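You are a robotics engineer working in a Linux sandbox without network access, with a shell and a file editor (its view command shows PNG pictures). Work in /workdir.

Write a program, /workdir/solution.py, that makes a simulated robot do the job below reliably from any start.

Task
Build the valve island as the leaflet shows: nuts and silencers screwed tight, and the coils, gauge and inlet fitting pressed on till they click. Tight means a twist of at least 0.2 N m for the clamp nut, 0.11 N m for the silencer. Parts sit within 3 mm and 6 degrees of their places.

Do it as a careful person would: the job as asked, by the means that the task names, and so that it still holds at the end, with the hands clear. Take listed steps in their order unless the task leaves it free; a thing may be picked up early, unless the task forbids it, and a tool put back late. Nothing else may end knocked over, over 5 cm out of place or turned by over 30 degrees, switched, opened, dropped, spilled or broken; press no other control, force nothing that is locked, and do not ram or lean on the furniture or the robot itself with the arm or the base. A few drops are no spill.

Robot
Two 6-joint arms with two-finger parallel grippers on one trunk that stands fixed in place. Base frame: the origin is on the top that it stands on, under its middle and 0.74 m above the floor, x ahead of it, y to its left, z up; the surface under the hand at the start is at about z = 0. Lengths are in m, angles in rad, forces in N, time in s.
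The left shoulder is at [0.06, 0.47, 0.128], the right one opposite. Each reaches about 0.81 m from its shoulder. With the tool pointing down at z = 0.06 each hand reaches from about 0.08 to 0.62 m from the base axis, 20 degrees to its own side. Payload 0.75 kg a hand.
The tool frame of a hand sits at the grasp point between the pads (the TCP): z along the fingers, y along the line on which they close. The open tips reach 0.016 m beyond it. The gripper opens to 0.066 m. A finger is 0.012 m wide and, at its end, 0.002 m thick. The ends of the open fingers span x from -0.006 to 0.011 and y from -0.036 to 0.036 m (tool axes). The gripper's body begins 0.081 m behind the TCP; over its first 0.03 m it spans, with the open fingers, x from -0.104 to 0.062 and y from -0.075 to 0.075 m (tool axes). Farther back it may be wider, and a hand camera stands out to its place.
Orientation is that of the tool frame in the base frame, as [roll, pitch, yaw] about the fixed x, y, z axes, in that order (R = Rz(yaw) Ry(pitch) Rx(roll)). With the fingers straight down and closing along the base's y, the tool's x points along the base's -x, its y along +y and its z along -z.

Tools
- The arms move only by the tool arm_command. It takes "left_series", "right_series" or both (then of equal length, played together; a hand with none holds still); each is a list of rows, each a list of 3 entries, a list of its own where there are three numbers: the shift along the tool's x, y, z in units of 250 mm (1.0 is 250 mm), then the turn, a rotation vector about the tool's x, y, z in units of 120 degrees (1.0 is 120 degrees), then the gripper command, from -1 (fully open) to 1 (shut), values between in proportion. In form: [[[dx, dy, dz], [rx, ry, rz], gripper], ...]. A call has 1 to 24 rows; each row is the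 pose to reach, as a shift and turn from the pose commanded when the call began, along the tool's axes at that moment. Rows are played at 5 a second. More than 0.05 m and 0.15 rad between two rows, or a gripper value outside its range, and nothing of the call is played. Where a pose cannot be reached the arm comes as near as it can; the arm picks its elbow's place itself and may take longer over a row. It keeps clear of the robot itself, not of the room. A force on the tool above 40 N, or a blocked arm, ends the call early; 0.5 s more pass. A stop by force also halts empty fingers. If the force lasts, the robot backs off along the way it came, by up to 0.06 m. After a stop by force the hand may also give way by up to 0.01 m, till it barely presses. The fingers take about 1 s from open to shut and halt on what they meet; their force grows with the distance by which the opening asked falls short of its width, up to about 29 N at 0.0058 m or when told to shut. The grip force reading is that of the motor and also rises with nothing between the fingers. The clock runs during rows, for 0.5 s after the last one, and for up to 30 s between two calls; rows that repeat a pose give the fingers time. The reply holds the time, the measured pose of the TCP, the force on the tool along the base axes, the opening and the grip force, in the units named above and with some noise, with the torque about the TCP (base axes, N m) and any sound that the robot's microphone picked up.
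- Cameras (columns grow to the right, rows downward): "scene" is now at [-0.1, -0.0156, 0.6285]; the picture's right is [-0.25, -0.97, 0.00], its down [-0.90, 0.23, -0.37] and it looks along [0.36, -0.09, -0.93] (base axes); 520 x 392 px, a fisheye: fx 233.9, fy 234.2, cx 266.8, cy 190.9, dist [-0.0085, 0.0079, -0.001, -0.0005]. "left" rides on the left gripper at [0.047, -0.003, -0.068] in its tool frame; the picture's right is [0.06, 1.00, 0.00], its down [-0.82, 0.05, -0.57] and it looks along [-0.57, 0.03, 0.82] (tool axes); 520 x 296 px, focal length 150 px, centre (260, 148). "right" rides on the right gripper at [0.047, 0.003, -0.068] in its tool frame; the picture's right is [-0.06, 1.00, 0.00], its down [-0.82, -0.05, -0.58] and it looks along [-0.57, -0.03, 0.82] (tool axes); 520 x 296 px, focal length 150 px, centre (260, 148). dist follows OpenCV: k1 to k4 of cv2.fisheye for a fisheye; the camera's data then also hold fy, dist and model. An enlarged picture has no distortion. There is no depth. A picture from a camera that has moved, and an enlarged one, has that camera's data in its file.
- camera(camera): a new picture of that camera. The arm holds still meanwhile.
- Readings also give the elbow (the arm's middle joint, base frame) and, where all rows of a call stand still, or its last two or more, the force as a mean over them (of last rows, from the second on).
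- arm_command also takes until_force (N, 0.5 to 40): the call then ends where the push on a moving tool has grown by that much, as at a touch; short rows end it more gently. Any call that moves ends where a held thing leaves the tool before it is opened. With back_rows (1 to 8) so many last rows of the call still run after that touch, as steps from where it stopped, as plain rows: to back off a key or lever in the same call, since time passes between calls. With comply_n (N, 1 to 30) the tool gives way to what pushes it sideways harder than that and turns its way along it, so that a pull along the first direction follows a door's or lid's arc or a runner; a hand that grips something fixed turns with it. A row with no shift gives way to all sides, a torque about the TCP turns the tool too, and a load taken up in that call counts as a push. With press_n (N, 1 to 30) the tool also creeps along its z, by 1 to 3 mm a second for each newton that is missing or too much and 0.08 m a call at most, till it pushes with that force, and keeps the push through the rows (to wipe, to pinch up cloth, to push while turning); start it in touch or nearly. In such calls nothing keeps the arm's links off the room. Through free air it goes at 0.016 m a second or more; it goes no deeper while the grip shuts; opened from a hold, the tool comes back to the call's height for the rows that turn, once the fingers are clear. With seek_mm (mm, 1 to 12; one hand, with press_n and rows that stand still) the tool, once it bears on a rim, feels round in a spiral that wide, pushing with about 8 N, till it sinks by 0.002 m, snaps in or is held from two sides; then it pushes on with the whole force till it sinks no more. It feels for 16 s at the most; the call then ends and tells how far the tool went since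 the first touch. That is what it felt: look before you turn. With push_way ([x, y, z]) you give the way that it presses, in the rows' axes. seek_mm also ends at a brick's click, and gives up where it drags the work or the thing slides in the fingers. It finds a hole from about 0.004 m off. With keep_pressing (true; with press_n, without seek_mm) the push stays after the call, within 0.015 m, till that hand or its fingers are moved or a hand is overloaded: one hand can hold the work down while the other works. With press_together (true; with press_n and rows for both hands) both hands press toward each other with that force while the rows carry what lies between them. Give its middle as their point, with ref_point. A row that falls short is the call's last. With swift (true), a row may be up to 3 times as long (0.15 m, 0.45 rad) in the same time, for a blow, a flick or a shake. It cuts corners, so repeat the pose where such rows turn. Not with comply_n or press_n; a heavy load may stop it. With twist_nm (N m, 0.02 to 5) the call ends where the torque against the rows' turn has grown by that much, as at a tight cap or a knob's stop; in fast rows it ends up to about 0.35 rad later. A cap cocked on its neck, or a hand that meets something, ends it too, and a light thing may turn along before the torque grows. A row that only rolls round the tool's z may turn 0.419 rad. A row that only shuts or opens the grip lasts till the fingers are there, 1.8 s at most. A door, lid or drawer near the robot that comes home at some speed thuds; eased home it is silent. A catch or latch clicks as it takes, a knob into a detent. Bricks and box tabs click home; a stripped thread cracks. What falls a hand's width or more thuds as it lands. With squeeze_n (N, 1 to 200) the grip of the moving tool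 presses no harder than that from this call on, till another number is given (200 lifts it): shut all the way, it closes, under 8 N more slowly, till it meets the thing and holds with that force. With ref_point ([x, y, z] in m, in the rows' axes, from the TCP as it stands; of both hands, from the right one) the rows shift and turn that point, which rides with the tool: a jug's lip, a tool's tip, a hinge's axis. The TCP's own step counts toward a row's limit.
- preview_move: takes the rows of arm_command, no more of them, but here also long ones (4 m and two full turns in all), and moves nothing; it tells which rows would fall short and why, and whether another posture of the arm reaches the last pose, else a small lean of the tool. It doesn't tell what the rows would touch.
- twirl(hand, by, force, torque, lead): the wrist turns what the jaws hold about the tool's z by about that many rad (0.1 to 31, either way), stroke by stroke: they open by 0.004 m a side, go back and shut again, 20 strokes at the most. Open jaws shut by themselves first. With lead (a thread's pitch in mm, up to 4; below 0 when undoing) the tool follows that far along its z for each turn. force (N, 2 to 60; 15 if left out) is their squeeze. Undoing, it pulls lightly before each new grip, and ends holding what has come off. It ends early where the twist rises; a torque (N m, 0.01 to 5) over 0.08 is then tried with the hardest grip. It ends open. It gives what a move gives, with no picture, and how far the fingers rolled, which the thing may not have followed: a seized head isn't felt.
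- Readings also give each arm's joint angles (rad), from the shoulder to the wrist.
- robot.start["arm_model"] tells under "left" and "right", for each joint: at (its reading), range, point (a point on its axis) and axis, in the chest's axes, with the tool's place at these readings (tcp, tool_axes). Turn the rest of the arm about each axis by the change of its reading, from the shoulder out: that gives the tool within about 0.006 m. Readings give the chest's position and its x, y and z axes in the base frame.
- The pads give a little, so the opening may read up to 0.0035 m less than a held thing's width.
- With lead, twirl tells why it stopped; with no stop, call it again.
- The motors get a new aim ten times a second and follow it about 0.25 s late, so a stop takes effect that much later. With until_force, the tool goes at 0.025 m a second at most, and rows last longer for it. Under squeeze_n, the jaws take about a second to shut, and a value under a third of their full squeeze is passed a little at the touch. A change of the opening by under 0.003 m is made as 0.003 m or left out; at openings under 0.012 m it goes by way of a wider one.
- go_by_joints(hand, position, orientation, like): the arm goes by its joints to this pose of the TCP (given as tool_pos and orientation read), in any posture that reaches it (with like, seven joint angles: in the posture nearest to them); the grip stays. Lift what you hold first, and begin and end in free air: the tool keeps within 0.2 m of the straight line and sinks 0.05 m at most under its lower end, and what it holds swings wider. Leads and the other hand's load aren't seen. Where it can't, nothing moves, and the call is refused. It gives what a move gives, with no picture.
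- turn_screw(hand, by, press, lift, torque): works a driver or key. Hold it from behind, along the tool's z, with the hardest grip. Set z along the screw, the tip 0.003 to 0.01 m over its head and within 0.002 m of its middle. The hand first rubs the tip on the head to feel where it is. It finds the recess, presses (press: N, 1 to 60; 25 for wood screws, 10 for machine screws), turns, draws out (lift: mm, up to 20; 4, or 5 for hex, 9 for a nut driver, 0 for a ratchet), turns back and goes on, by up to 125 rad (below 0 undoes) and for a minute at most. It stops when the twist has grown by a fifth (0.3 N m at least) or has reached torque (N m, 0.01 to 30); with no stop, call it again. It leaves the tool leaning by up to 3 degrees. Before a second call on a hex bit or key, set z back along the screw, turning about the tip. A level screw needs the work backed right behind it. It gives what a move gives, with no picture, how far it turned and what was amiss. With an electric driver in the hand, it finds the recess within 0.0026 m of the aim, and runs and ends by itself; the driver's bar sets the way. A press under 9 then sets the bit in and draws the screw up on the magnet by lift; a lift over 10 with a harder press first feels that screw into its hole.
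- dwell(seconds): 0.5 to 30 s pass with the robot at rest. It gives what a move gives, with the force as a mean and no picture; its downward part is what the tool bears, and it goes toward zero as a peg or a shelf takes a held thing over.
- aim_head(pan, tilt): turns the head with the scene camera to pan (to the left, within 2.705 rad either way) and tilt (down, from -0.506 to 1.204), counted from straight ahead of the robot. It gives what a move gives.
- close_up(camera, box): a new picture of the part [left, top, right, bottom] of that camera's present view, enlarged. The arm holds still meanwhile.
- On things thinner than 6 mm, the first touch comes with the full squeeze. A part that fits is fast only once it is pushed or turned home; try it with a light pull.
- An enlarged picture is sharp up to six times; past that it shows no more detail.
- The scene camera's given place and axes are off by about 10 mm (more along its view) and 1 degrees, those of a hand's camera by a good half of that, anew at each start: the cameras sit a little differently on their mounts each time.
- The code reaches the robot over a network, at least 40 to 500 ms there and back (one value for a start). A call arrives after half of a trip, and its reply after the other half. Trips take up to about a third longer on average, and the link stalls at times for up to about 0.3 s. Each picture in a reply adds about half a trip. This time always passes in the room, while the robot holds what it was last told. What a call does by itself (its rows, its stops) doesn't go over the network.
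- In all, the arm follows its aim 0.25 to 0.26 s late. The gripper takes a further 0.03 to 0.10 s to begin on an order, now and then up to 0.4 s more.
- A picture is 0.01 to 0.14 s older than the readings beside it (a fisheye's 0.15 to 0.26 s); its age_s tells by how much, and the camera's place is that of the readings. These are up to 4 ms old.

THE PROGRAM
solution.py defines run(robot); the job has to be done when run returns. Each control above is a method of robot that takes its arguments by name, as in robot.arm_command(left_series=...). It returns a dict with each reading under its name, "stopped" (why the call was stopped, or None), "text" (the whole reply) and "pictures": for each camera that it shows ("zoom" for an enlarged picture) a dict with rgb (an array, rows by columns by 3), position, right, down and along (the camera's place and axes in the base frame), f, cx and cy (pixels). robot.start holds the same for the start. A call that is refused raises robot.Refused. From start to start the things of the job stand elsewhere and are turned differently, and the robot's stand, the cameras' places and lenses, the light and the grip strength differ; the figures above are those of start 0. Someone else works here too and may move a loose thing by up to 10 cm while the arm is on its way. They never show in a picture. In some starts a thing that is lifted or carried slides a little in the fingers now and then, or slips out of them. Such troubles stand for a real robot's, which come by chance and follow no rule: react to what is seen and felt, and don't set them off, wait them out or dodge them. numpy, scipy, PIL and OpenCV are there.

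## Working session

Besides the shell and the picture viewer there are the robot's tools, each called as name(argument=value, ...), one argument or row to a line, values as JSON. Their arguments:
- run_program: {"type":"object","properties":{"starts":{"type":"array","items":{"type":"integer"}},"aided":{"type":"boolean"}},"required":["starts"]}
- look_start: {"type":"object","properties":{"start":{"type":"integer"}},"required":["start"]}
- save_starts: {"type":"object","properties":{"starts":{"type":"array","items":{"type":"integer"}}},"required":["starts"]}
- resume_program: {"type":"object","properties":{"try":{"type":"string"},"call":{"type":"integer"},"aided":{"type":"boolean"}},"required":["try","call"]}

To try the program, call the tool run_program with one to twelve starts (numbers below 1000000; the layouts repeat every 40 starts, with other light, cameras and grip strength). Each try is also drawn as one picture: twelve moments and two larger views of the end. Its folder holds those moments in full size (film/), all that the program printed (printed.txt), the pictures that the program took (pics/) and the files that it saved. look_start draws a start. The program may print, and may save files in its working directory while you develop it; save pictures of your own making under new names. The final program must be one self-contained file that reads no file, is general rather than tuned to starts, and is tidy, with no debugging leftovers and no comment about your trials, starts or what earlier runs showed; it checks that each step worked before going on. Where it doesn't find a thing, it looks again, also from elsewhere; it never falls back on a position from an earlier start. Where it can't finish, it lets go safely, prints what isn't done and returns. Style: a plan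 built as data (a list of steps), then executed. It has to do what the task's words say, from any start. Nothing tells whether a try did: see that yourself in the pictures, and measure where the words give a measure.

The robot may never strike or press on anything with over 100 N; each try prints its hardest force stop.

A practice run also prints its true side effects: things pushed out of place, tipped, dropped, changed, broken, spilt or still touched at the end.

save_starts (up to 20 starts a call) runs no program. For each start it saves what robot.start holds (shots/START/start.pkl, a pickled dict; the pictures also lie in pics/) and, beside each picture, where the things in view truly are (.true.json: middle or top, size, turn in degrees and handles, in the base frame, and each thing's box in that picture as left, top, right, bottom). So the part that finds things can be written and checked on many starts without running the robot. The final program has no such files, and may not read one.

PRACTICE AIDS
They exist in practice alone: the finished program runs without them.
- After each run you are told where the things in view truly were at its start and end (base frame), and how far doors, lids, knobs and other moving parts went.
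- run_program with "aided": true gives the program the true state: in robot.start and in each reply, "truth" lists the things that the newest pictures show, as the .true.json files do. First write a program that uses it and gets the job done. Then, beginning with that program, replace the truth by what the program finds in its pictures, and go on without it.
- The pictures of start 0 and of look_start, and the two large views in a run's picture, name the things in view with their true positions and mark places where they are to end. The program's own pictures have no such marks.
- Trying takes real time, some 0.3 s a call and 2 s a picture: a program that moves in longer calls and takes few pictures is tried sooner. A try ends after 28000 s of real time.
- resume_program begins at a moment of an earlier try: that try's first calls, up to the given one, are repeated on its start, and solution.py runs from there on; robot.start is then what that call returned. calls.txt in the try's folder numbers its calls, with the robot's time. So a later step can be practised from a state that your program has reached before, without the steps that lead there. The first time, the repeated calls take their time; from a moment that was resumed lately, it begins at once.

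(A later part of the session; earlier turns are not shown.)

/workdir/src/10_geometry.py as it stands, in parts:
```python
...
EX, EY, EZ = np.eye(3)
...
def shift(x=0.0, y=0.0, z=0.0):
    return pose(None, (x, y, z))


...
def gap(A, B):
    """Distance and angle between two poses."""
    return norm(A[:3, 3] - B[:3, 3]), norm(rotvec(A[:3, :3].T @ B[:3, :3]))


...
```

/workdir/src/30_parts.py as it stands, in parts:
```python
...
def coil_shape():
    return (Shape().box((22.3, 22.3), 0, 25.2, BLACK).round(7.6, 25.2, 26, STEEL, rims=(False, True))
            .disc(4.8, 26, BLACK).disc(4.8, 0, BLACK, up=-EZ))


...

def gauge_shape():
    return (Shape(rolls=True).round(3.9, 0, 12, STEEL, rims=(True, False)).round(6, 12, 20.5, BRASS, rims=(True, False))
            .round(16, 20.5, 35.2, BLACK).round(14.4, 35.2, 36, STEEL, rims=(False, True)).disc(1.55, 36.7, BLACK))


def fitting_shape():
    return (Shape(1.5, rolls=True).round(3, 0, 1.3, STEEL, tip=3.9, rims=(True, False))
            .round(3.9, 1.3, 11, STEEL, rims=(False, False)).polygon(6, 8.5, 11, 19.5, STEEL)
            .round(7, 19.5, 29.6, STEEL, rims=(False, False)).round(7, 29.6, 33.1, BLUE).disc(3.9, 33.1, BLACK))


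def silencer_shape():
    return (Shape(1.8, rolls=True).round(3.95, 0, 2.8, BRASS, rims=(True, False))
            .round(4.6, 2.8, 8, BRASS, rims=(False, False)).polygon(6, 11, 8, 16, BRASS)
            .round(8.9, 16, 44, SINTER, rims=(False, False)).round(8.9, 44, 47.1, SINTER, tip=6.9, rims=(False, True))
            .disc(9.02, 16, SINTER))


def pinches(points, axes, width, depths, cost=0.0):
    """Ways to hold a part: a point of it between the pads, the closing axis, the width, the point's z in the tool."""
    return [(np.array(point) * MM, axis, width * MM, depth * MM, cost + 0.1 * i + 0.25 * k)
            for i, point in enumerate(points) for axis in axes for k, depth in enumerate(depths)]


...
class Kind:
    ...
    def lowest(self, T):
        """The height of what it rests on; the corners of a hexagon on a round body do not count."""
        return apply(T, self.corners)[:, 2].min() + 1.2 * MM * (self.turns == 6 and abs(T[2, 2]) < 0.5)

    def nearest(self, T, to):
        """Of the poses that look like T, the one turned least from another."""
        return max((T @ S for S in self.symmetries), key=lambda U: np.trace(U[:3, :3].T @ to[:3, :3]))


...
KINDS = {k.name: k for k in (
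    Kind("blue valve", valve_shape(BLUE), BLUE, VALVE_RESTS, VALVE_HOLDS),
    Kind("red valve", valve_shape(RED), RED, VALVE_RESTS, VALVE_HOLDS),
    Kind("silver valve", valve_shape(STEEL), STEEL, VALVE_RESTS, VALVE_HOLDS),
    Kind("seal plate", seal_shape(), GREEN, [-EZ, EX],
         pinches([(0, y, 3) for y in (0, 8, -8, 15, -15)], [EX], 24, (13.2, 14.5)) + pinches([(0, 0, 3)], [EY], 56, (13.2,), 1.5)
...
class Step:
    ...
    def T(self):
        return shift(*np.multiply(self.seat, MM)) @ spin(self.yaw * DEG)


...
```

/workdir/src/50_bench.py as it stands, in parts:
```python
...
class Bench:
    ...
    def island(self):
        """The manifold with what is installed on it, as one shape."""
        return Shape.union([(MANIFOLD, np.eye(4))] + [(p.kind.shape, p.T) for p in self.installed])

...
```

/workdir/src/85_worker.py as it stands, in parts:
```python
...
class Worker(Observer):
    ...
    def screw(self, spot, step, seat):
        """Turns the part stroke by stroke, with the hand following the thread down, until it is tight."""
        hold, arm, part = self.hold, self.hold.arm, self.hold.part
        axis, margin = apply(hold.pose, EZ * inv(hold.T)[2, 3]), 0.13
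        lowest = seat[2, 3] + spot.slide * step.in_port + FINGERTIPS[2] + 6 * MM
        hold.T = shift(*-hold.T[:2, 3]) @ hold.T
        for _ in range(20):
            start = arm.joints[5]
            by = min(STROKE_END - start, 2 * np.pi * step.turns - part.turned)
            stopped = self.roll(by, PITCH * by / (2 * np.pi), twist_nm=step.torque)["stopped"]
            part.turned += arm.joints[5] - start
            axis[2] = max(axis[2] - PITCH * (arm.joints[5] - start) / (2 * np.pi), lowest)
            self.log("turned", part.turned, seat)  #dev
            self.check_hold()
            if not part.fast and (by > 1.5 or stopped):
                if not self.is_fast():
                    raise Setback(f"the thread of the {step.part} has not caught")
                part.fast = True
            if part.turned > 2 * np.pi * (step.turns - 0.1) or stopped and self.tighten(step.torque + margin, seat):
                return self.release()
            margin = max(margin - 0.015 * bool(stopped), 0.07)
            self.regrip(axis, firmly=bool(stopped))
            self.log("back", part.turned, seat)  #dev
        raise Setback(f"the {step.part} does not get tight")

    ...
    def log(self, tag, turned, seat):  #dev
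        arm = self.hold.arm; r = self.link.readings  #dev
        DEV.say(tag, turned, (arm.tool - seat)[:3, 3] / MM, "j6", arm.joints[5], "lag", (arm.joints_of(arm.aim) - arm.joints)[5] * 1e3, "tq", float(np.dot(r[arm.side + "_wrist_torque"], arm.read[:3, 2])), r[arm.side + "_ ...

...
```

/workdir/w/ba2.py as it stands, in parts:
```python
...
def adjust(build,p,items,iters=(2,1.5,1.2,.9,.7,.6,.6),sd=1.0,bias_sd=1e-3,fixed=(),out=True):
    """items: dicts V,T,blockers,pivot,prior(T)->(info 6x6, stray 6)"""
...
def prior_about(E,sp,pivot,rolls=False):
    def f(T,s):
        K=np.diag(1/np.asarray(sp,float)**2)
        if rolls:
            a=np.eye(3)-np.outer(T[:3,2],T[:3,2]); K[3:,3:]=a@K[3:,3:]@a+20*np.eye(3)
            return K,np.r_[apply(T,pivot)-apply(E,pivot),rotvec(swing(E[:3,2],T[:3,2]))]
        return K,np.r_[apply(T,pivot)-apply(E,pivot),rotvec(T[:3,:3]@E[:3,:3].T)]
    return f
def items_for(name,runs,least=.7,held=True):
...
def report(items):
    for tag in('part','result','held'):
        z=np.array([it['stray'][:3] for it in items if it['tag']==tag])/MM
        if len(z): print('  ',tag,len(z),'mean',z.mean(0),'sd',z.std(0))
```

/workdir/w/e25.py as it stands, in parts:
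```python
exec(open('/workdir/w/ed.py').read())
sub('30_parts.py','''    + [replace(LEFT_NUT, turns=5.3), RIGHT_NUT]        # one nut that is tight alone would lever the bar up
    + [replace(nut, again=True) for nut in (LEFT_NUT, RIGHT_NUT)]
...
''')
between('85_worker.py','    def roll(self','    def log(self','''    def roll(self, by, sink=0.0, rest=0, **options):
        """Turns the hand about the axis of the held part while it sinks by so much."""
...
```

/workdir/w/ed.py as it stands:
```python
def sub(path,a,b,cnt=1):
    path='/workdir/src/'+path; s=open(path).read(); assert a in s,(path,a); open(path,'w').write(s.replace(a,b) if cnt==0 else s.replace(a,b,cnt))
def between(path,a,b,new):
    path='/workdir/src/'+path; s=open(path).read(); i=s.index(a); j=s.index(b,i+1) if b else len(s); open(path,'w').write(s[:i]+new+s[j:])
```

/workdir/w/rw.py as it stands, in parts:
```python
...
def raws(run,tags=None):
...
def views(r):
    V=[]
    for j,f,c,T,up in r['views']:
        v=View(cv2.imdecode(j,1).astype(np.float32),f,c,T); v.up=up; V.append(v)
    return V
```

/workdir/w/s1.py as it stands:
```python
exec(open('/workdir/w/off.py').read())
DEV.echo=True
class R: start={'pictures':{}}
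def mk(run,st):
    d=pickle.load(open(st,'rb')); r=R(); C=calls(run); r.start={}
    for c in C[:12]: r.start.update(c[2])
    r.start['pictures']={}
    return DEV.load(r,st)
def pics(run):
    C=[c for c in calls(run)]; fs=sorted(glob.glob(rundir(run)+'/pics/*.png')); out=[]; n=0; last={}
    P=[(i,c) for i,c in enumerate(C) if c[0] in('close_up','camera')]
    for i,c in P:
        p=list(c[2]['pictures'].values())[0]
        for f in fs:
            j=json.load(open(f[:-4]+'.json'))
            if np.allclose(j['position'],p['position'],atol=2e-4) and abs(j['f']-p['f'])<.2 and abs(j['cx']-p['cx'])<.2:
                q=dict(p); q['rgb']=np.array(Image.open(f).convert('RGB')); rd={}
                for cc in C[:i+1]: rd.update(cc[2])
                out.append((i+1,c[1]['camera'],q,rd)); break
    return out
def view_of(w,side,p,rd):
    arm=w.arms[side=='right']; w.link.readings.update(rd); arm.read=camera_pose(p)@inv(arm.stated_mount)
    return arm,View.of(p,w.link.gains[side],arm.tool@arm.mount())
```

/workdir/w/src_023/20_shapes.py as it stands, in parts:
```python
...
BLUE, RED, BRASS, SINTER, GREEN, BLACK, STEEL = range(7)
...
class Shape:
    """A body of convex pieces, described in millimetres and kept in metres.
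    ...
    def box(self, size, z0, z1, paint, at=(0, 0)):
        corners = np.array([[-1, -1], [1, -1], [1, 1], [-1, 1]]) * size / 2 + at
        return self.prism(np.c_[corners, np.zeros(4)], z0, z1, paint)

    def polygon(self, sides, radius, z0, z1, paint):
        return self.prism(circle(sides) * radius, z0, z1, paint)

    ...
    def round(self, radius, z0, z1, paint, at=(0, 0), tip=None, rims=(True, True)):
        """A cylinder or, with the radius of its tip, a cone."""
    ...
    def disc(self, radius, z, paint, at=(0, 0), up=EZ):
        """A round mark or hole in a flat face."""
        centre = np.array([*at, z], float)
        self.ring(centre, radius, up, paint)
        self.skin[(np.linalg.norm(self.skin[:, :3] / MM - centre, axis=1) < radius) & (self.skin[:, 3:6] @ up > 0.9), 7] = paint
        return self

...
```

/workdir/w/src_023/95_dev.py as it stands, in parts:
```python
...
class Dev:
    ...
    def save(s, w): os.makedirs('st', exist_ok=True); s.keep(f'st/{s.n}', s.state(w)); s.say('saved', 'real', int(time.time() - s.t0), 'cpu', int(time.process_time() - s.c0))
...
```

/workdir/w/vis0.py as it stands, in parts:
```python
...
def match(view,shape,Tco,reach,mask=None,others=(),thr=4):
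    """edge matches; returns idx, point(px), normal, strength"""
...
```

```bash
cd /workdir; python3 - <<'E'
exec(open('/workdir/w/ed.py').read())
sub('85_worker.py','''        hold.T = shift(*-hold.T[:2, 3]) @ hold.T
''','')
E
cat w/gal.py | head -30; cat w/t3.py; sed -n 1,70p w/ba2.py
```

```text
# gal.py RUN kind tagregex cols size [every] : crops of raw pictures round the fit, no overlay except sparse dots
exec(open('/workdir/w/rw.py').read())
import re
run,name,tag,cols,S=sys.argv[1],sys.argv[2],sys.argv[3],int(sys.argv[4]),int(sys.argv[5]); every=int(sys.argv[6]) if len(sys.argv)>6 else 1; dots=len(sys.argv)>7
kind=KINDS[name]; ims=[]
for r in [r for r in raws(run) if r.get('kind')==name and re.search(tag,r['tag'])][::every][:cols*3]:
    v=views(r)[0]; c=v.project(apply(r['T'],kind.centre)); h=1.25*kind.radius*v.scale(apply(r['T'],kind.centre)); k=S/2/h
    M=np.array([[k,0,S/2-k*c[0]],[0,k,S/2-k*c[1]]]); im=cv2.warpAffine(v.rgb,M,(S,S),flags=cv2.INTER_CUBIC).clip(0,255).astype(np.uint8)
    if dots:
        e,_=visible(kind.shape,r['T'],v,r['blockers'].astype(float))
        for p in v.project(apply(r['T'],e[:,:3]))@M[:,:2].T+M[:,2]: cv2.circle(im,tuple(np.round(p*16).astype(int).tolist()),14,(255,0,0),-1,cv2.LINE_AA,4)
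    cv2.putText(im,f"{r['run'][-2:]} {r['n']} {r['tag']} {r['score']:.2f}",(2,12),0,.42,(255,255,0)); ims.append(im)
while len(ims)%cols: ims.append(ims[0]*0)
Image.fromarray(np.vstack([np.hstack(ims[i:i+cols]) for i in range(0,len(ims),cols)])).save('/workdir/w/c.png')
exec(open('/workdir/w/ba2.py').read())
def valve(paint): return lambda p: (Shape(2.5).box((p['w'],p['l']),p['z0'],p['h'],paint).round(p['r'],32,p['zc'],BRASS,(0,p['y']),rims=(True,False)).round(p['r'],p['zc'],p['top'],BRASS,(0,p['y']),tip=p['rt'],rims=(False,True)))
for n,c in(('red valve',RED),('silver valve',STEEL)):
    I=items_for(n,['02'],.7); p=adjust(valve(c),dict(w=24,l=58,z0=0,h=32,r=4.5,y=15,zc=53.5,top=55,rt=3),I,fixed=('z0',)); report(I)
I=items_for('clamp bar',['02'],.6); p=adjust(lambda p: plate_shape((p['l'],p['w']),p['h'],STEEL,[((k*p['x'],0),p['r']) for k in(-1,1)],2.2),dict(l=207.6,w=17.6,h=10,x=92,r=3.75),I,fixed=('x',)); report(I)
I=items_for('clamp nut',['02'],.65); p=adjust(lambda p:(Shape().round(p['r'],0,p['z'],BRASS,rims=(True,False)).polygon(12,p['R'],p['z'],p['h'],BRASS).disc(p['ri'],p['h'],BLACK).disc(p['ri'],0,BLACK,up=-EZ)),dict(r=8,z=5,R=13,h=15,ri=3.25),I); report(I)
exec(open('/workdir/w/rw.py').read())
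_spread=Shape.spread
class RP: counts=None; i=0; mode=None
def spread(self,length,least=1):
    if RP.mode=='replay':
        n=RP.counts[RP.i]; RP.i+=1; return (np.arange(n)[:,None]+.5)/n
    r=_spread(self,length,least)
    if RP.mode=='record': RP.counts.append(len(r))
    return r
Shape.spread=spread
def family(build,p):
    RP.mode='record'; RP.counts=[]; s=build(p); alts=[]
    for k in p:
        RP.mode='replay'; RP.i=0; alts.append(build({**p,k:p[k]+0.02}))
    RP.mode=None; return s,alts
def allrows(s,eye):
    e=s.edge; r=s.rod; P=[e[:,:3]]
    height=((eye-r[:,:3])*r[:,3:6]).sum(1,keepdims=True); across=eye-r[:,:3]-height*r[:,3:6]
    cos=(r[:,6:7]+r[:,7:8]*height)/(np.linalg.norm(across,axis=1,keepdims=True)+1e-9); across=unit(across)
    for side in(-1,1):
        out=cos*across+side*np.sqrt(np.clip(1-cos**2,0,1))*np.cross(r[:,3:6],across); P.append(r[:,:3]+out*r[:,6:7])
    return np.vstack(P)
def system(V,s,alts,T,blockers,pivot,reach):
    """per-view normal equations over [pose(6), dims, bias px]"""
    edges,_=visible(s,T,V[0],blockers); eye=apply(inv(T),V[0].eye); A=allrows(s,eye)
    idx=cKDTree(A).query(edges[:,:3])[1]; edges=np.c_[edges,idx]
    D=np.stack([(allrows(a,eye)-A)/0.02 for a in alts],-1)   # m per mm
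    mid=apply(T,pivot); m=len(alts)+1; H=np.zeros((6+m,6+m)); g=np.zeros(6+m); res=[]
    for v in V:
        v=v.coarse(mid,reach*MM/3.5); sc=v.scale(mid)*MM; width=max(1.5,reach*sc); noise=np.hypot(.4,.12*sc)
        used,target,normal,_,strength=match_edges(v,T,edges,width)
        if len(used)<5: continue
        pts=apply(T,used[:,:3]); local=(pts-v.eye)@v.T[:3,:3]; depth=np.maximum(local[:,2:],5e-3)
        err=((v.project(pts)-target)*normal).sum(1)
        way=np.c_[normal,-(normal*local[:,:2]).sum(1)/depth[:,0]]*v.f/depth@v.T[:3,:3].T
        Jd=np.einsum('ni,nim->nm',way@T[:3,:3],D[used[:,11].astype(int)])
        border=np.abs(used[:,6:9]).sum(1)>0
        J=np.c_[way,np.cross(pts-mid,way),Jd,border*1.0]; err=err+border*BIAS[0]
        w=strength*used[:,9]/6/noise**2/(1+(err/max(1.5*noise,.4*width))**2)**2
        H+=J.T*w@J; g+=J.T@(w*err); res.append(np.c_[used[:,11],err/sc,strength])
    return H,g,res
BIAS=[0.0]
def adjust(build,p,items,iters=(2,1.5,1.2,.9,.7,.6,.6),sd=1.0,bias_sd=1e-3,fixed=(),out=True):
    """items: dicts V,T,blockers,pivot,prior(T)->(info 6x6, stray 6)"""
    p=dict(p); p0=dict(p); keys=list(p); m=len(keys)+1; BIAS[0]=0
    for reach in iters:
        s,alts=family(build,p); S=np.diag([1/(1e-3 if k in fixed else sd)**2 for k in keys]+[1/bias_sd**2]); b=S@np.r_[[p[k]-p0[k] for k in keys],BIAS[0]]; back=[]
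        for it in items:
            H,g,it['res']=system(it['V'],s,alts,it['T'],it['blockers'],it['pivot'],reach)
            K,stray=it['prior'](it['T'],s); it['stray']=stray
            Hpp=H[:6,:6]+K; gp=g[:6]+K@stray; X=np.linalg.solve(Hpp,np.c_[H[:6,6:],gp])
            S+=H[6:,6:]-H[6:,:6]@X[:,:-1]; b+=g[6:]-H[6:,:6]@X[:,-1]; back.append(X)
        d=-np.linalg.solve(S,b)
        for k,x in zip(keys,d): p[k]+=x
        BIAS[0]+=d[-1]
        for it,X in zip(items,back):
            st=-(X[:,-1]+X[:,:-1]@d); mid=apply(it['T'],it['pivot']); it['T']=shift(*(mid+st[:3]))@pose(rot(st[3:]))@shift(*-mid)@it['T']
    sdv=np.sqrt(np.diag(np.linalg.inv(S)))
    if out: print(len(items),'views;',' '.join(f'{k} {p0[k]:g}->{p[k]:.2f}({e:.2f})' for k,e in zip(keys,sdv)),'bias',round(BIAS[0],2))
    return p
def prior_about(E,sp,pivot,rolls=False):
    def f(T,s):
        K=np.diag(1/np.asarray(sp,float)**2)
        if rolls:
            a=np.eye(3)-np.outer(T[:3,2],T[:3,2]); K[3:,3:]=a@K[3:,3:]@a+20*np.eye(3)
            return K,np.r_[apply(T,pivot)-apply(E,pivot),rotvec(swing(E[:3,2],T[:3,2]))]
        return K,np.r_[apply(T,pivot)-apply(E,pivot),rotvec(T[:3,:3]@E[:3,:3].T)]
    return f
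def items_for(name,runs,least=.7,held=True):
    kind=KINDS[name]; out=[]
```

```bash
cd /workdir; export OMP_NUM_THREADS=1 OPENBLAS_NUM_THREADS=1; sed -n 70,120p w/ba2.py; cat w/rw.py; python3 w/gal.py 022 "inlet fitting" "held" 7 210 2 d
```

```text
    kind=KINDS[name]; out=[]
    for run in runs:
        R=raws(run); 
        for i,r in enumerate(R):
            if r.get('kind')!=name or r['tag']=='result' or r['score']<least: continue
            T=r['T']; it=dict(V=views(r),T=T,blockers=r['blockers'].astype(float),pivot=kind.centre,n=r['n'],run=r['run'],tag=r['tag'])
            if r['tag']=='held':
                if not held: continue
                it['prior']=prior_about(T,[.01,.002,.01,.05,.2,.2],kind.centre,kind.shape.rolls)
            elif i+1<len(R) and R[i+1]['tag']=='result':
                seat=R[i-1]['T']@R[i+1]['seat']; E=kind.nearest(seat,T) if not kind.shape.rolls else seat
                if gap(E@shift(*kind.centre),T@shift(*kind.centre))[0]>.006: continue
                it['tag']='result'; it['prior']=prior_about(E,[.0007,.0007,.0004,.01,.01,1],kind.centre,kind.shape.rolls)
            else:
                low=kind.lowest(T); floor=min((0,.014,.018),key=lambda z:abs(z-low)) if name in('seal plate','gauge','inlet fitting') else 0
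                if abs(low-floor)>.007: continue
                E=shift(z=floor-low)@T; it['prior']=prior_about(E,[.05,.05,.0018,.02,.02,1],kind.centre,kind.shape.rolls)
            out.append(it)
    return out
def report(items):
    for tag in('part','result','held'):
        z=np.array([it['stray'][:3] for it in items if it['tag']==tag])/MM
        if len(z): print('  ',tag,len(z),'mean',z.mean(0),'sd',z.std(0))
exec(open('/workdir/w/s1.py').read())
def raws(run,tags=None):
    out=[]
    for d in sorted(glob.glob(f'/workdir/runs/{run}*')):
      if not os.path.exists(d+'/raw.pkl'): continue
      with open(d+'/raw.pkl','rb') as f:
        while True:
            try: r=pickle.load(f)
            except EOFError: break
            r['run']=os.path.basename(d)
            if tags is None or r['tag'] in tags: out.append(r)
    return out
def views(r):
    V=[]
    for j,f,c,T,up in r['views']:
        v=View(cv2.imdecode(j,1).astype(np.float32),f,c,T); v.up=up; V.append(v)
    return V
```

View /workdir/w/c.png

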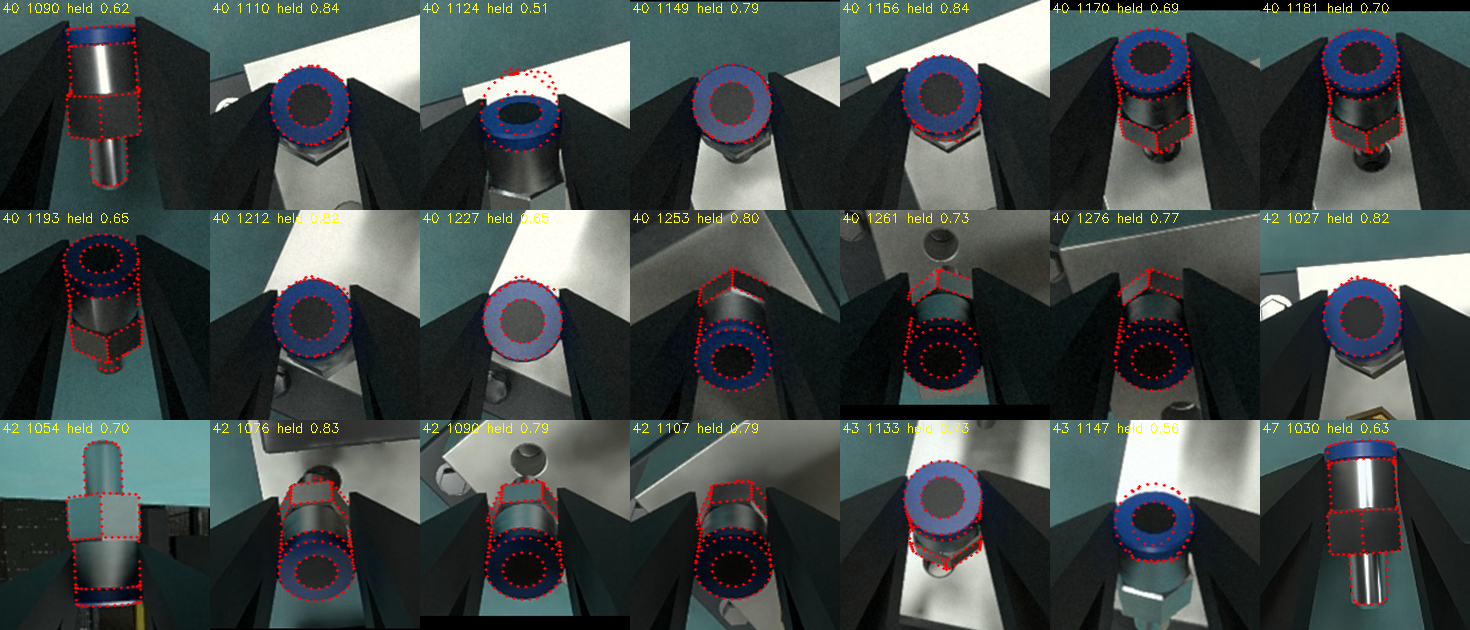

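```bash
cd /workdir; export OMP_NUM_THREADS=1 OPENBLAS_NUM_THREADS=1; python3 - <<'E'
s=open('w/ba2.py').read()
a=s.index("def items_for"); b=s.index("def report")
s=s[:a]+'''def items_for(name,runs,least=.7,held=True):
    kind=KINDS[name]; out=[]
    for run in runs:
        for r in raws(run):
            if r.get('kind')!=name or r['score']<least: continue
            T=r['T']; it=dict(V=views(r),T=T,blockers=r['blockers'].astype(float),pivot=kind.centre,n=r['n'],run=r['run'],tag=r['tag'])
            if r['tag']=='held':
                if not held: continue
                it['prior']=prior_about(T,[.01,.002,.01,.05,.2,.2],kind.centre,kind.shape.rolls)
            elif r['tag']=='result':
                seat=r['prior']; E=kind.nearest(seat,T) if not kind.shape.rolls else seat
                if gap(E@shift(*kind.centre),T@shift(*kind.centre))[0]>.005: continue
                it['prior']=prior_about(E,[.0007,.0007,.0006,.01,.01,1],kind.centre,kind.shape.rolls)
            else:
                low=kind.lowest(T); floor=min((0,.014,.018),key=lambda z:abs(z-low)) if name in('seal plate','gauge','inlet fitting') else 0
                if abs(low-floor)>.007: continue
                E=shift(z=floor-low)@T; it['prior']=prior_about(E,[.05,.05,.0018,.02,.02,1],kind.centre,kind.shape.rolls)
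            out.append(it)
    return out
'''+s[b:]
open('w/ba2.py','w').write(s)
E
cat > w/t3.py <<'E'
exec(open('/workdir/w/ba2.py').read())
def fit(p): return (Shape(1.5, rolls=True).round(p['rt'], 0, p['zc'], STEEL, tip=p['r'], rims=(True, False)).round(p['r'], p['zc'], p['z1'], STEEL, rims=(False, False)).polygon(6, p['R'], p['z1'], p['z2'], STEEL)
            .round(p['rb'], p['z2'], p['z3'], STEEL, rims=(False, False)).round(p['rc'], p['z3'], p['h'], BLUE).disc(p['ri'], p['h'], BLACK))
I=items_for('inlet fitting',['022','025'],.6); p=adjust(fit,dict(rt=3,zc=1.3,r=3.9,z1=11,R=8.6,z2=19.5,rb=7.05,z3=29.6,rc=7.1,h=33.1,ri=3.9),I,fixed=('z1',)); report(I)
def g(p): return (Shape(rolls=True).round(p['r'], 0, 12, STEEL, rims=(True, False)).round(p['rn'], 12, p['z1'], BRASS, rims=(True, False))
            .round(p['R'], p['z1'], p['z2'], BLACK).round(p['rd'], p['z2'], p['h'], STEEL, rims=(False, True)).disc(1.55, p['h']+.7, BLACK))
I=items_for('gauge',['022','025'],.7); p=adjust(g,dict(r=3.9,rn=6,z1=20.5,R=16,z2=35.2,rd=14.4,h=36),I); report(I)
I=items_for('coil',['022'],.7); p=adjust(lambda p:(Shape().box((p['w'],p['w']), 0, p['h'], BLACK).round(p['r'], p['h'], p['top'], STEEL, rims=(False, True)).disc(p['ri'], p['top'], BLACK).disc(4.8, 0, BLACK, up=-EZ)),dict(w=22.3,h=25.2,r=7.6,top=26,ri=4.8),I); report(I)
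I=items_for('silencer',['022'],.7); p=adjust(lambda p:(Shape(1.8, rolls=True).round(p['r0'], 0, 2.8, BRASS, rims=(True, False)).round(p['r1'], 2.8, p['z1'], BRASS, rims=(False, False)).polygon(6, p['R'], p['z1'], p['z2'], BRASS).round(p['r'], p['z2'], p['z3'], SINTER, rims=(False, False)).round(p['r'], p['z3'], p['h'], SINTER, tip=p['rt'], rims=(False, True)).disc(9.02, p['z2'], SINTER)),dict(r0=3.95,r1=4.6,z1=8,R=11,z2=16,r=8.9,z3=44,h=47.1,rt=6.9),I); report(I)
E
time python3 w/t3.py; grep -h -B3 "gripped" runs/022*/log.txt | grep "gripped.* 14.0 " | awk '{printf "%s ",$4}'
```

```text
130 views; rt 3->3.68(0.06) zc 1.3->0.86(0.59) r 3.9->3.91(0.04) z1 11->11.00(0.00) R 8.6->8.49(0.02) z2 19.5->19.43(0.05) rb 7.05->7.16(0.02) z3 29.6->29.54(0.06) rc 7.1->7.28(0.01) h 33.1->33.19(0.06) ri 3.9->3.99(0.01) bias 0.0
   part 19 mean [ 0.26  0.18 -0.39] sd [0.77 0.74 1.11]
   result 30 mean [0.03 0.06 0.03] sd [0.21 0.25 0.24]
   held 81 mean [-1.11 -0.    1.93] sd [0.42 0.17 0.7 ]
68 views; r 3.9->3.78(0.04) rn 6->6.63(0.06) z1 20.5->20.77(0.08) R 16->16.00(0.02) z2 35.2->35.12(0.09) rd 14.4->14.14(0.02) h 36->36.16(0.09) bias 0.0
   part 19 mean [-0.02  0.02 -0.79] sd [0.1  0.12 1.13]
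   result 8 mean [ 0.27 -0.2   0.28] sd [0.23 0.21 0.47]
   held 41 mean [ 0.28 -0.23 -0.25] sd [0.37 0.45 0.21]
169 views; w 22.3->22.28(0.02) h 25.2->25.10(0.05) r 7.6->7.64(0.01) top 26->25.77(0.05) ri 4.8->4.68(0.01) bias 0.0
   part 37 mean [-0.03  0.    0.72] sd [0.06 0.04 1.11]
   result 31 mean [ 0.04 -0.05 -0.05] sd [0.25 0.5  0.35]
   held 101 mean [ 0.07  0.   -0.2 ] sd [0.04 0.02 0.07]
63 views; r0 3.95->3.97(0.05) r1 4.6->4.62(0.06) z1 8->7.98(0.06) R 11->11.04(0.02) z2 16->16.03(0.06) r 8.9->8.98(0.01) z3 44->44.16(0.10) h 47.1->47.48(0.09) rt 6.9->7.02(0.02) bias -0.0
   part 25 mean [ 0.26 -0.15 -1.48] sd [0.46 0.69 1.01]
   result 13 mean [0.06 0.04 0.13] sd [0.1  0.18 0.24]
   held 25 mean [-0.52 -0.04  0.73] sd [0.18 0.05 0.26]
14.5 13.8 13.8 13.8 12.9 13.9 13.9 13.7 13.6 13.6 0.0 15.2 13.7 13.7 14.4 13.8 13.5 13.5 12.9 13.5 15.0 13.5 15.0 13.6 11.5 13.8 12.6 15.0 15.2 15.2 12.8 12.6 13.9 12.7 
real	0m36.926s
user	0m33.962s
sys	0m2.948s
```

```bash
cd /workdir; awk '/STEP 18/,/END/' runs/022_start42/log.txt | sed 's/  */ /g; s/\[ /[/g' | grep -v "island\|neigh\|at grasp" | cut -c1-140 | sed -n 1,62p
```

```text
[1013 2062s] STEP 18 inlet fitting
[1013 2062s] hop inlet fitting right cost 10.32 legs 2 slant 60.0 checked 21 [426.99 -293.82 7.04 -84.66 -28.14 -5.03] -> [274.41 -188.27 20
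[1017 2076s] part inlet fitting 0.77 [1.25 -2.19 0.78] low 0.65
[1017 2076s] hop inlet fitting right cost 10.01 legs 2 slant 45.0 checked 19 [430. -295.42 7.04 -79.96 -38.66 -6.6 ] -> [274.41 -188.27 20.8
[1021 2086s] gripped 13.9 14.0 29.9
[1024 2097s] held 0.81 [0.01 1.34 4.13] [11.45 17.18 -13.61]
[1024 2097s] hop inlet fitting right cost 6.94 legs 2 slant 27.92 checked 6 [430. -295.42 7.04 -79.96 -38.66 -6.6 ] -> [274.41 -188.27 20.8 
[1027 2108s] held 0.82 [-0.03 -0.52 -0.04] [-2.63 -0.79 4.24]
[1028 2108s] off [1.75 1.82 31.63 0.84 0.29 -0. ]
[1030 2114s] settled 1 [-0.28 0.04 16.97 -0.03 0.42 -0.29]
[1031 2114s] held 0.84 [-0.01 -0.25 0.04] [-1.08 -0.09 1.99]
[1032 2114s] off [-0.68 -0.11 15.7 0.08 0.25 0. ]
[1034 2120s] settled 2 [0.31 -0.01 14.52 0.06 -0.07 0.04]
[1035 2121s] lowered 0.26 [0.78 -0.4 12.42 -0.14 -0.33 0.14] [0.5 1. 1.6]
[1036 2122s] lowered 1.58 [0.5 -0.2 11.46 0. -0.38 -0.03] [1.3 -0.4 6.5]
[1037 2140s] > arm_command {'press_n': 8, 'seek_mm': 4} the right tool went since the first touch: [0.0011, 0.0029, -0.0073]
[1038 2141s] > arm_command {'until_force': 1} stopped in row 3 (right hand): the force on the tool changed by as much as was asked
[1038 2141s] pushed 1 [-2.3, -2.3, -0.2] [284.28 -188.47 62.13]
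[1038 2141s] FELT [1.93 1.1 4.15 1.54 -0.43 0.39]
[1039 2142s] lowered 0.52 [0.96 -0.42 3.48 1.44 -0.64 0.31] [0.6 0.3 6.2]
[1041 2146s] hop inlet fitting right cost 0.2 legs 1 slant 0.0 checked 2 [274.74 -186.22 24.95 1.33 -0.64 67.58] -> [274.41 -188.27 20.8 0. 
[1044 2151s] seated inlet fitting 0.13 [0.19 -0.1 -0.16 0.63 0.77 41.84] [0.12 0.12 0.13 0.09 0.1 0.1 0.11 0.1 0.11 0.11 0.1 0.11]
[1044 2151s] part inlet fitting 0.74 [-2.08 1.76 -5.12] low 29.08
[1044 2151s] hop inlet fitting right cost 22.46 legs 3 slant 75.0 checked 72 [289.22 -183.68 36.19 -38.33 -84.18 44.68] -> [95.67 -48.27 7.3
[1047 2161s] seated inlet fitting 0.27 [-0.08 0.6 -1.25 -0.93 1.02 47.44] [0.25 0.26 0.27 0.24 0.25 0.26 0.24 0.24 0.25 0.21 0.2 0.21]
[1047 2161s] part inlet fitting 0.67 [0.1 -1.6 1.58] low 30.61
[1047 2161s] hop inlet fitting right cost 12.64 legs 2 slant 60.0 checked 65 [289.33 -185.52 37.74 -41.3 -82.95 46.45] -> [90. -90. -0. 0. 0
[1051 2173s] gripped 13.9 14.0 29.9
[1054 2180s] held 0.7 [3.32 0.21 -1.62] [-5. 1.83 -2.38]
[1056 2185s] lowered -0.97 [0.13 -0.25 3.73 -0.61 0.08 0.18] [-2.1 -4. 1. ]
[1057 2187s] lowered -0.62 [0.43 0.09 1.93 -0.61 0.08 0.06] [0.1 0.2 1. ]
[1058 2188s] lowered 0.55 [-0.1 0.14 0.98 -0.46 0.17 0.11] [-0.7 -2.3 1.3]
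[1059 2189s] lowered 2.22 [-0.24 0.15 0.52 -0.26 0.28 0.05] [-2.2 -3.8 4.5]
[1060 2191s] lowered 4.36 [-0.09 0.18 0.52 -0.21 0.2 0.07] [0.7 0.9 8.7]
[1062 2195s] hop inlet fitting right cost 0.4 legs 1 slant 0.0 checked 13 [90. -90. -0. 0. 0. 86.15] -> [274.41 -188.27 20.8 0. 0. -0.54]
[1065 2205s] part inlet fitting 0.73 [-4.4 0.54 5.86] low 5.75
[1065 2205s] hop inlet fitting right cost 0.44 legs 1 slant 0.0 checked 4 [86.32 -89.5 0.13 -1.98 -1.88 86.44] -> [274.41 -188.27 20.8 0. 0.
[1068 2212s] gripped 13.7 14.0 29.9
[1070 2217s] held 0.85 [-0.71 0.08 3.3 ] [1.79 1.32 -1.96]
[1071 2217s] off [-0.69 1.58 26.83 2.38 2.47 1.97]
[1075 2227s] settled 3 [-0.35 0.06 15.32 0.34 -0.18 0.3 ]
[1076 2227s] held 0.83 [0.04 0.05 -0.06] [-0.22 -0. -0.8 ]
[1077 2227s] off [-2.15 0.99 15.95 -0.53 -0.8 0.63]
[1080 2235s] settled 3 [0.43 0.07 14.76 0.21 -0.09 -0.17]
[1081 2236s] lowered 1.43 [0.22 -0.19 13.84 0.19 -0.33 -0.23] [1.1 1.9 12.7]
[1082 2238s] lowered 3.56 [0.44 0.84 13.61 0.49 -0.22 -0.18] [1.3 2.2 15.5]
[1083 2244s] > arm_command {'press_n': 8, 'seek_mm': 4} the right tool went since the first touch: [0.0012, 0.002, -0.0112] | stopped in row
[1084 2245s] > arm_command {'until_force': 1} stopped in row 4 (right hand): the force on the tool changed by as much as was asked
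[1084 2245s] pushed 1 [-2.4, -2.2, 4.7] [274.97 -185.47 59.93]
[1084 2245s] FELT [1.88 2.58 2.41 0.45 -0.37 -0.78]
[1085 2247s] lowered 1.82 [-0.2 0.02 2.12 0.45 -0.26 -0.9 ] [-1.7 -1.7 12.7]
[1086 2247s] held 0.75 [0.88 0.07 -1.96] [-1.45 -2.49 -2.99]
[1087 2247s] SETBACK the manifold is not seen well enough
[1088 2252s] hop inlet fitting right cost 0.19 legs 1 slant 1.11 checked 4 [86.32 -89.5 0.13 -1.98 -1.88 86.44] -> [274.41 -188.27 20.8 0. 0
[1090 2256s] held 0.79 [-1.18 -0.14 1.74] [-0.3 -0.05 3.69]
[1091 2256s] off [-0.46 -0.97 26.09 0.08 -0.02 -3.78]
[1092 2262s] settled 0 [-0.09 0.03 17.93 -0.17 0.09 0.06]
[1093 2262s] held 0.77 [-0.18 0.01 0.25] [-0.08 0.14 -0.24]
[1094 2262s] off [-0.7 0.58 17.48 -0.14 -0.06 0.33]
[1097 2270s] settled 3 [-0.44 -0.14 16.05 0.07 -0.12 -0.07]
[1098 2271s] lowered 0.67 [0.68 -0.22 14.55 0.07 -0.18 -0.07] [0.5 0.5 2.7]
[1099 2272s] lowered 0.03 [0.46 -0.3 11.74 0.06 -0.29 -0.02] [0.2 0.8 3.1]
```

```bash
cd /workdir; grep -B1 "not seen well" runs/022*/log.txt | grep island | sed 's/  */ /g; s/\[ /[/g; s/runs.022_start//; s/.log.txt//' | cut -c1-120; python3 - <<'E'
import glob,re
from PIL import Image
ims=[]
for d in sorted(glob.glob('runs/022*')):
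    L=open(d+'/log.txt').read().split('\n')
    for i,l in enumerate(L):
        if 'not seen well' in l:
            n=int(re.match(r'\[(\d+)',l)[1]); f=glob.glob(f'{d}/dbg/{n:04d}_*island.jpg')
            if f: ims.append(Image.open(f[0]))
ims=ims[::max(1,len(ims)//6)][:6]
W=Image.new('RGB',(520*3,296*2))
for k,im in enumerate(ims): W.paste(im,(520*(k%3),296*(k//3)))
W.save('w/c.png')
E
```

```text
40-[1258 2284s] island 2 0.75 101.01 [-1.62 -2.7 0.22] [-0.01 -0.06 0.14]
42-[1087 2247s] island 2 0.43 547.45 [-0.83 -0.86 0.03] [0.59 0.36 0.54]
47-[1053 2194s] island 2 0.42 870.8 [1.4 0.29 0.32] [0.08 -0.48 -0.42]
```

View /workdir/w/c.png

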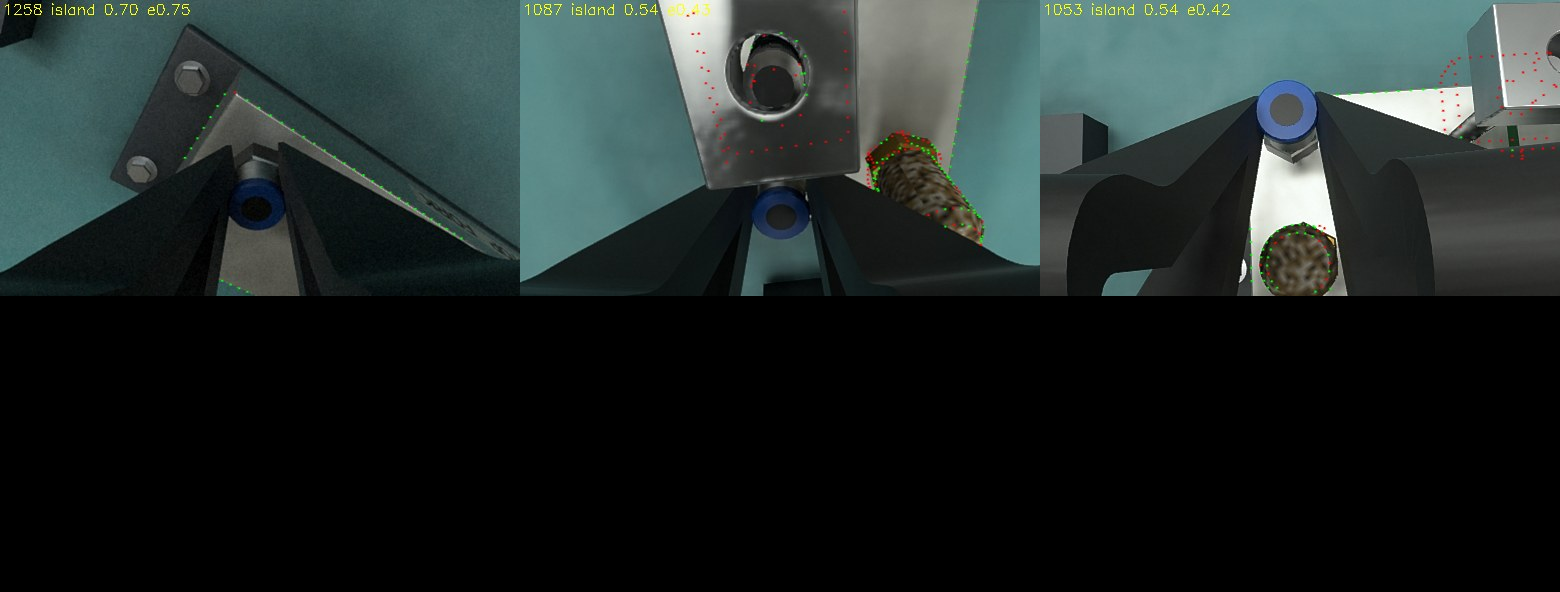

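```bash
cd /workdir; export OMP_NUM_THREADS=1 OPENBLAS_NUM_THREADS=1; cat > w/e26.py <<'E'
exec(open('/workdir/w/ed.py').read())
between('30_parts.py','def gauge_shape','def pinches','''def gauge_shape():
    return (Shape(rolls=True).round(3.8, 0, 12, STEEL, rims=(True, False)).round(6.6, 12, 20.7, BRASS, rims=(True, False))
            .round(16, 20.7, 35.1, BLACK).round(14.15, 35.1, 36.1, STEEL, rims=(False, True)).disc(1.55, 36.8, BLACK))


def fitting_shape():
    return (Shape(1.5, rolls=True).round(3.85, 0, 11, STEEL, rims=(True, False)).polygon(6, 8.5, 11, 19.4, STEEL)
            .round(7.16, 19.4, 29.5, STEEL, rims=(False, False)).round(7.3, 29.5, 33.2, BLUE).disc(4, 33.2, BLACK))


def silencer_shape():
    return (Shape(1.8, rolls=True).round(3.95, 0, 2.8, BRASS, rims=(True, False))
            .round(4.6, 2.8, 8, BRASS, rims=(False, False)).polygon(6, 11, 8, 16, BRASS)
            .round(9, 16, 44.1, SINTER, rims=(False, False)).round(9, 44.1, 47.5, SINTER, tip=7, rims=(False, True))
            .disc(9.1, 16, SINTER))


''')
sub('30_parts.py','.round(7.6, 25.2, 26, STEEL, rims=(False, True))\n            .disc(4.8, 26, BLACK)','.round(7.6, 25.2, 25.8, STEEL, rims=(False, True))\n            .disc(4.7, 25.8, BLACK)')
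E
python3 w/e26.py; cat w/s1.py; sed -n '/^def judge/,/^def locate_resting/p' src/40_vision.py
```

```text
exec(open('/workdir/w/off.py').read())
DEV.echo=True
class R: start={'pictures':{}}
def mk(run,st):
    d=pickle.load(open(st,'rb')); r=R(); C=calls(run); r.start={}
    for c in C[:12]: r.start.update(c[2])
    r.start['pictures']={}
    return DEV.load(r,st)
def pics(run):
    C=[c for c in calls(run)]; fs=sorted(glob.glob(rundir(run)+'/pics/*.png')); out=[]; n=0; last={}
    P=[(i,c) for i,c in enumerate(C) if c[0] in('close_up','camera')]
    for i,c in P:
        p=list(c[2]['pictures'].values())[0]
        for f in fs:
            j=json.load(open(f[:-4]+'.json'))
            if np.allclose(j['position'],p['position'],atol=2e-4) and abs(j['f']-p['f'])<.2 and abs(j['cx']-p['cx'])<.2:
                q=dict(p); q['rgb']=np.array(Image.open(f).convert('RGB')); rd={}
                for cc in C[:i+1]: rd.update(cc[2])
                out.append((i+1,c[1]['camera'],q,rd)); break
    return out
def view_of(w,side,p,rd):
    arm=w.arms[side=='right']; w.link.readings.update(rd); arm.read=camera_pose(p)@inv(arm.stated_mount)
    return arm,View.of(p,w.link.gains[side],arm.tool@arm.mount())
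def judge(view, T, edges, skin, middle):
    """How well a picture bears out a pose, by edges, by colour and by the lack of that colour all round."""
    view = view.coarse(middle, 0.35 * MM)
    slack = max(0.9, 0.45 * MM * view.scale(middle))
    used, uv, normal, offset, strength = match_edges(view, T, edges, 2 * slack)
    pixels = view.project(apply(T, skin[:, :3]))
    shown = view.shows(pixels)
    if len(used) < 8:
        return Fit(T, 0.0)
    sharp = np.average(strength * np.exp(-0.5 * (offset / slack) ** 2), weights=used[:, 9])
    colour = np.average(view.paint_at(skin[shown, 4], pixels[shown]), weights=skin[shown, 3]) if shown.any() else 0
    border = np.abs(used[:, 6:9]).sum(1) > 0
    spill = np.average(view.paint_at(used[:, 10], uv + 3 * slack * normal), weights=used[:, 9] * border + 1e-9)
    return Fit(T, 0.6 * sharp + 0.4 * colour - 0.15 * spill, sharp, used[:, 9].sum())


def sweep(view, shape, poses, middle, reach, grain, blockers=NO_SOLIDS, best=5):
    """Slides each pose across the line of sight; returns the best as (score, pose, new line of sight)."""
    radius = max(np.linalg.norm(apply(poses[0], shape.edge[:, :3]) - middle, axis=1).max(), 0.01)
    steps = int(np.ceil(reach / grain))
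    half = int(1.15 * radius / grain) + 4
    small = view.facing(middle, grain, half + steps)
    maps = np.concatenate([small.edge_maps(), small.paints]).astype(np.float32)
    windows = np.lib.stride_tricks.sliding_window_view(maps, (2 * steps + 1,) * 2, (1, 2))
    found = []
    for T in poses:
        edges, skin = visible(shape, T, view, blockers, most=130)
        if len(edges) < 10 or not len(skin):
            continue
        uv, normal, border, _ = trace(small, T, edges)
        way = np.rint(np.arctan2(normal[:, 1], normal[:, 0]) * 8 / np.pi) % 8
        layers = np.r_[way, 8 + skin[:, 4], 8 + edges[border, 10]].astype(int)
        pixels = np.vstack([uv, small.project(apply(T, skin[:, :3])), (uv + 2.5 * normal)[border]])
        x, y = np.clip(np.rint(pixels - steps), 0, 2 * half).astype(int).T
        weights = np.concatenate([k * w / (w.sum() + 1e-9) for k, w in ((0.6, edges[:, 9]), (0.4, skin[:, 3]), (-0.15, edges[border, 9]))])
        scores = np.tensordot(weights.astype(np.float32), windows[layers, y, x], 1)
        row, column = np.unravel_index(scores.argmax(), scores.shape)
        found.append((scores.max(), T, small.ray((column + half, row + half))))
    return sorted(found, key=lambda item: -item[0])[:best]


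ON_SUPPORT = np.array([0.05, 0.05, 2 * MM, 1.2 * DEG, 1.2 * DEG, 1.0])
LEANING = np.array([0.05, 0.05, 4 * MM, 12 * DEG, 12 * DEG, 1.0])


def locate(views, shape, pivot, poses, reach, grain, spread=ON_SUPPORT, blockers=NO_SOLIDS, best=5, finest=0.6, level=EZ):
    """The best fit among poses that may each be off by the reach, within the plane whose normal is level."""
    middle = np.mean([apply(T, pivot) for T in poses], 0)
    fits, eye = [Fit(poses[0], 0.0)], views[0].eye
    for _, T, ray in sweep(views[0], shape, poses, middle, reach, grain, blockers, best):
        was = apply(T, pivot)
        ray = swing(unit(middle - eye), unit(ray)) @ (was - eye)
        move = eye + ray * ((was - eye) @ level) / (ray @ level + 1e-9) - was
        if norm(move) < 4 * reach + 0.01:
            reaches = np.geomspace(3 * grain / MM, finest, 4)
            fits.append(refine(views[-1:], shape, shift(*move) @ T, reaches, spread, blockers, pivot))
    if shape.rolls and len(fits) > 1:
        T = max(fits, key=lambda fit: fit.score).T
        fits += [refine(views[-1:], shape, T @ spin(k * 15 * DEG), reaches[1:], spread, blockers, pivot) for k in (-1, 1, 2)]
    return max(fits, key=lambda fit: fit.score)


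def resting_poses(kind, view, pixel, floor, grain, rests):
    """Every way a part may rest on a level support with its middle at the pixel."""
    poses = []
    for down in rests:
        upright = abs(down[2]) > 0.999
        period = 2 * np.pi / (kind.turns if upright else 1 + kind.flips)
        count = max(1, int(np.ceil(period * kind.radius / (4.5 * grain))))
        height = apply(kind.resting(down, 0, (0, 0, floor)), kind.centre)[2]
        spot = view.hit(pixel, height) * (1, 1, 0) + EZ * floor
        poses += [kind.resting(down, period * k / count, spot) for k in range(count)]
    return poses


def grain_for(kind):
    return max(0.9 * MM, kind.radius / 32)


def locate_resting(views, kind, pixel, floor, reach, blockers, finest=0.6):
```

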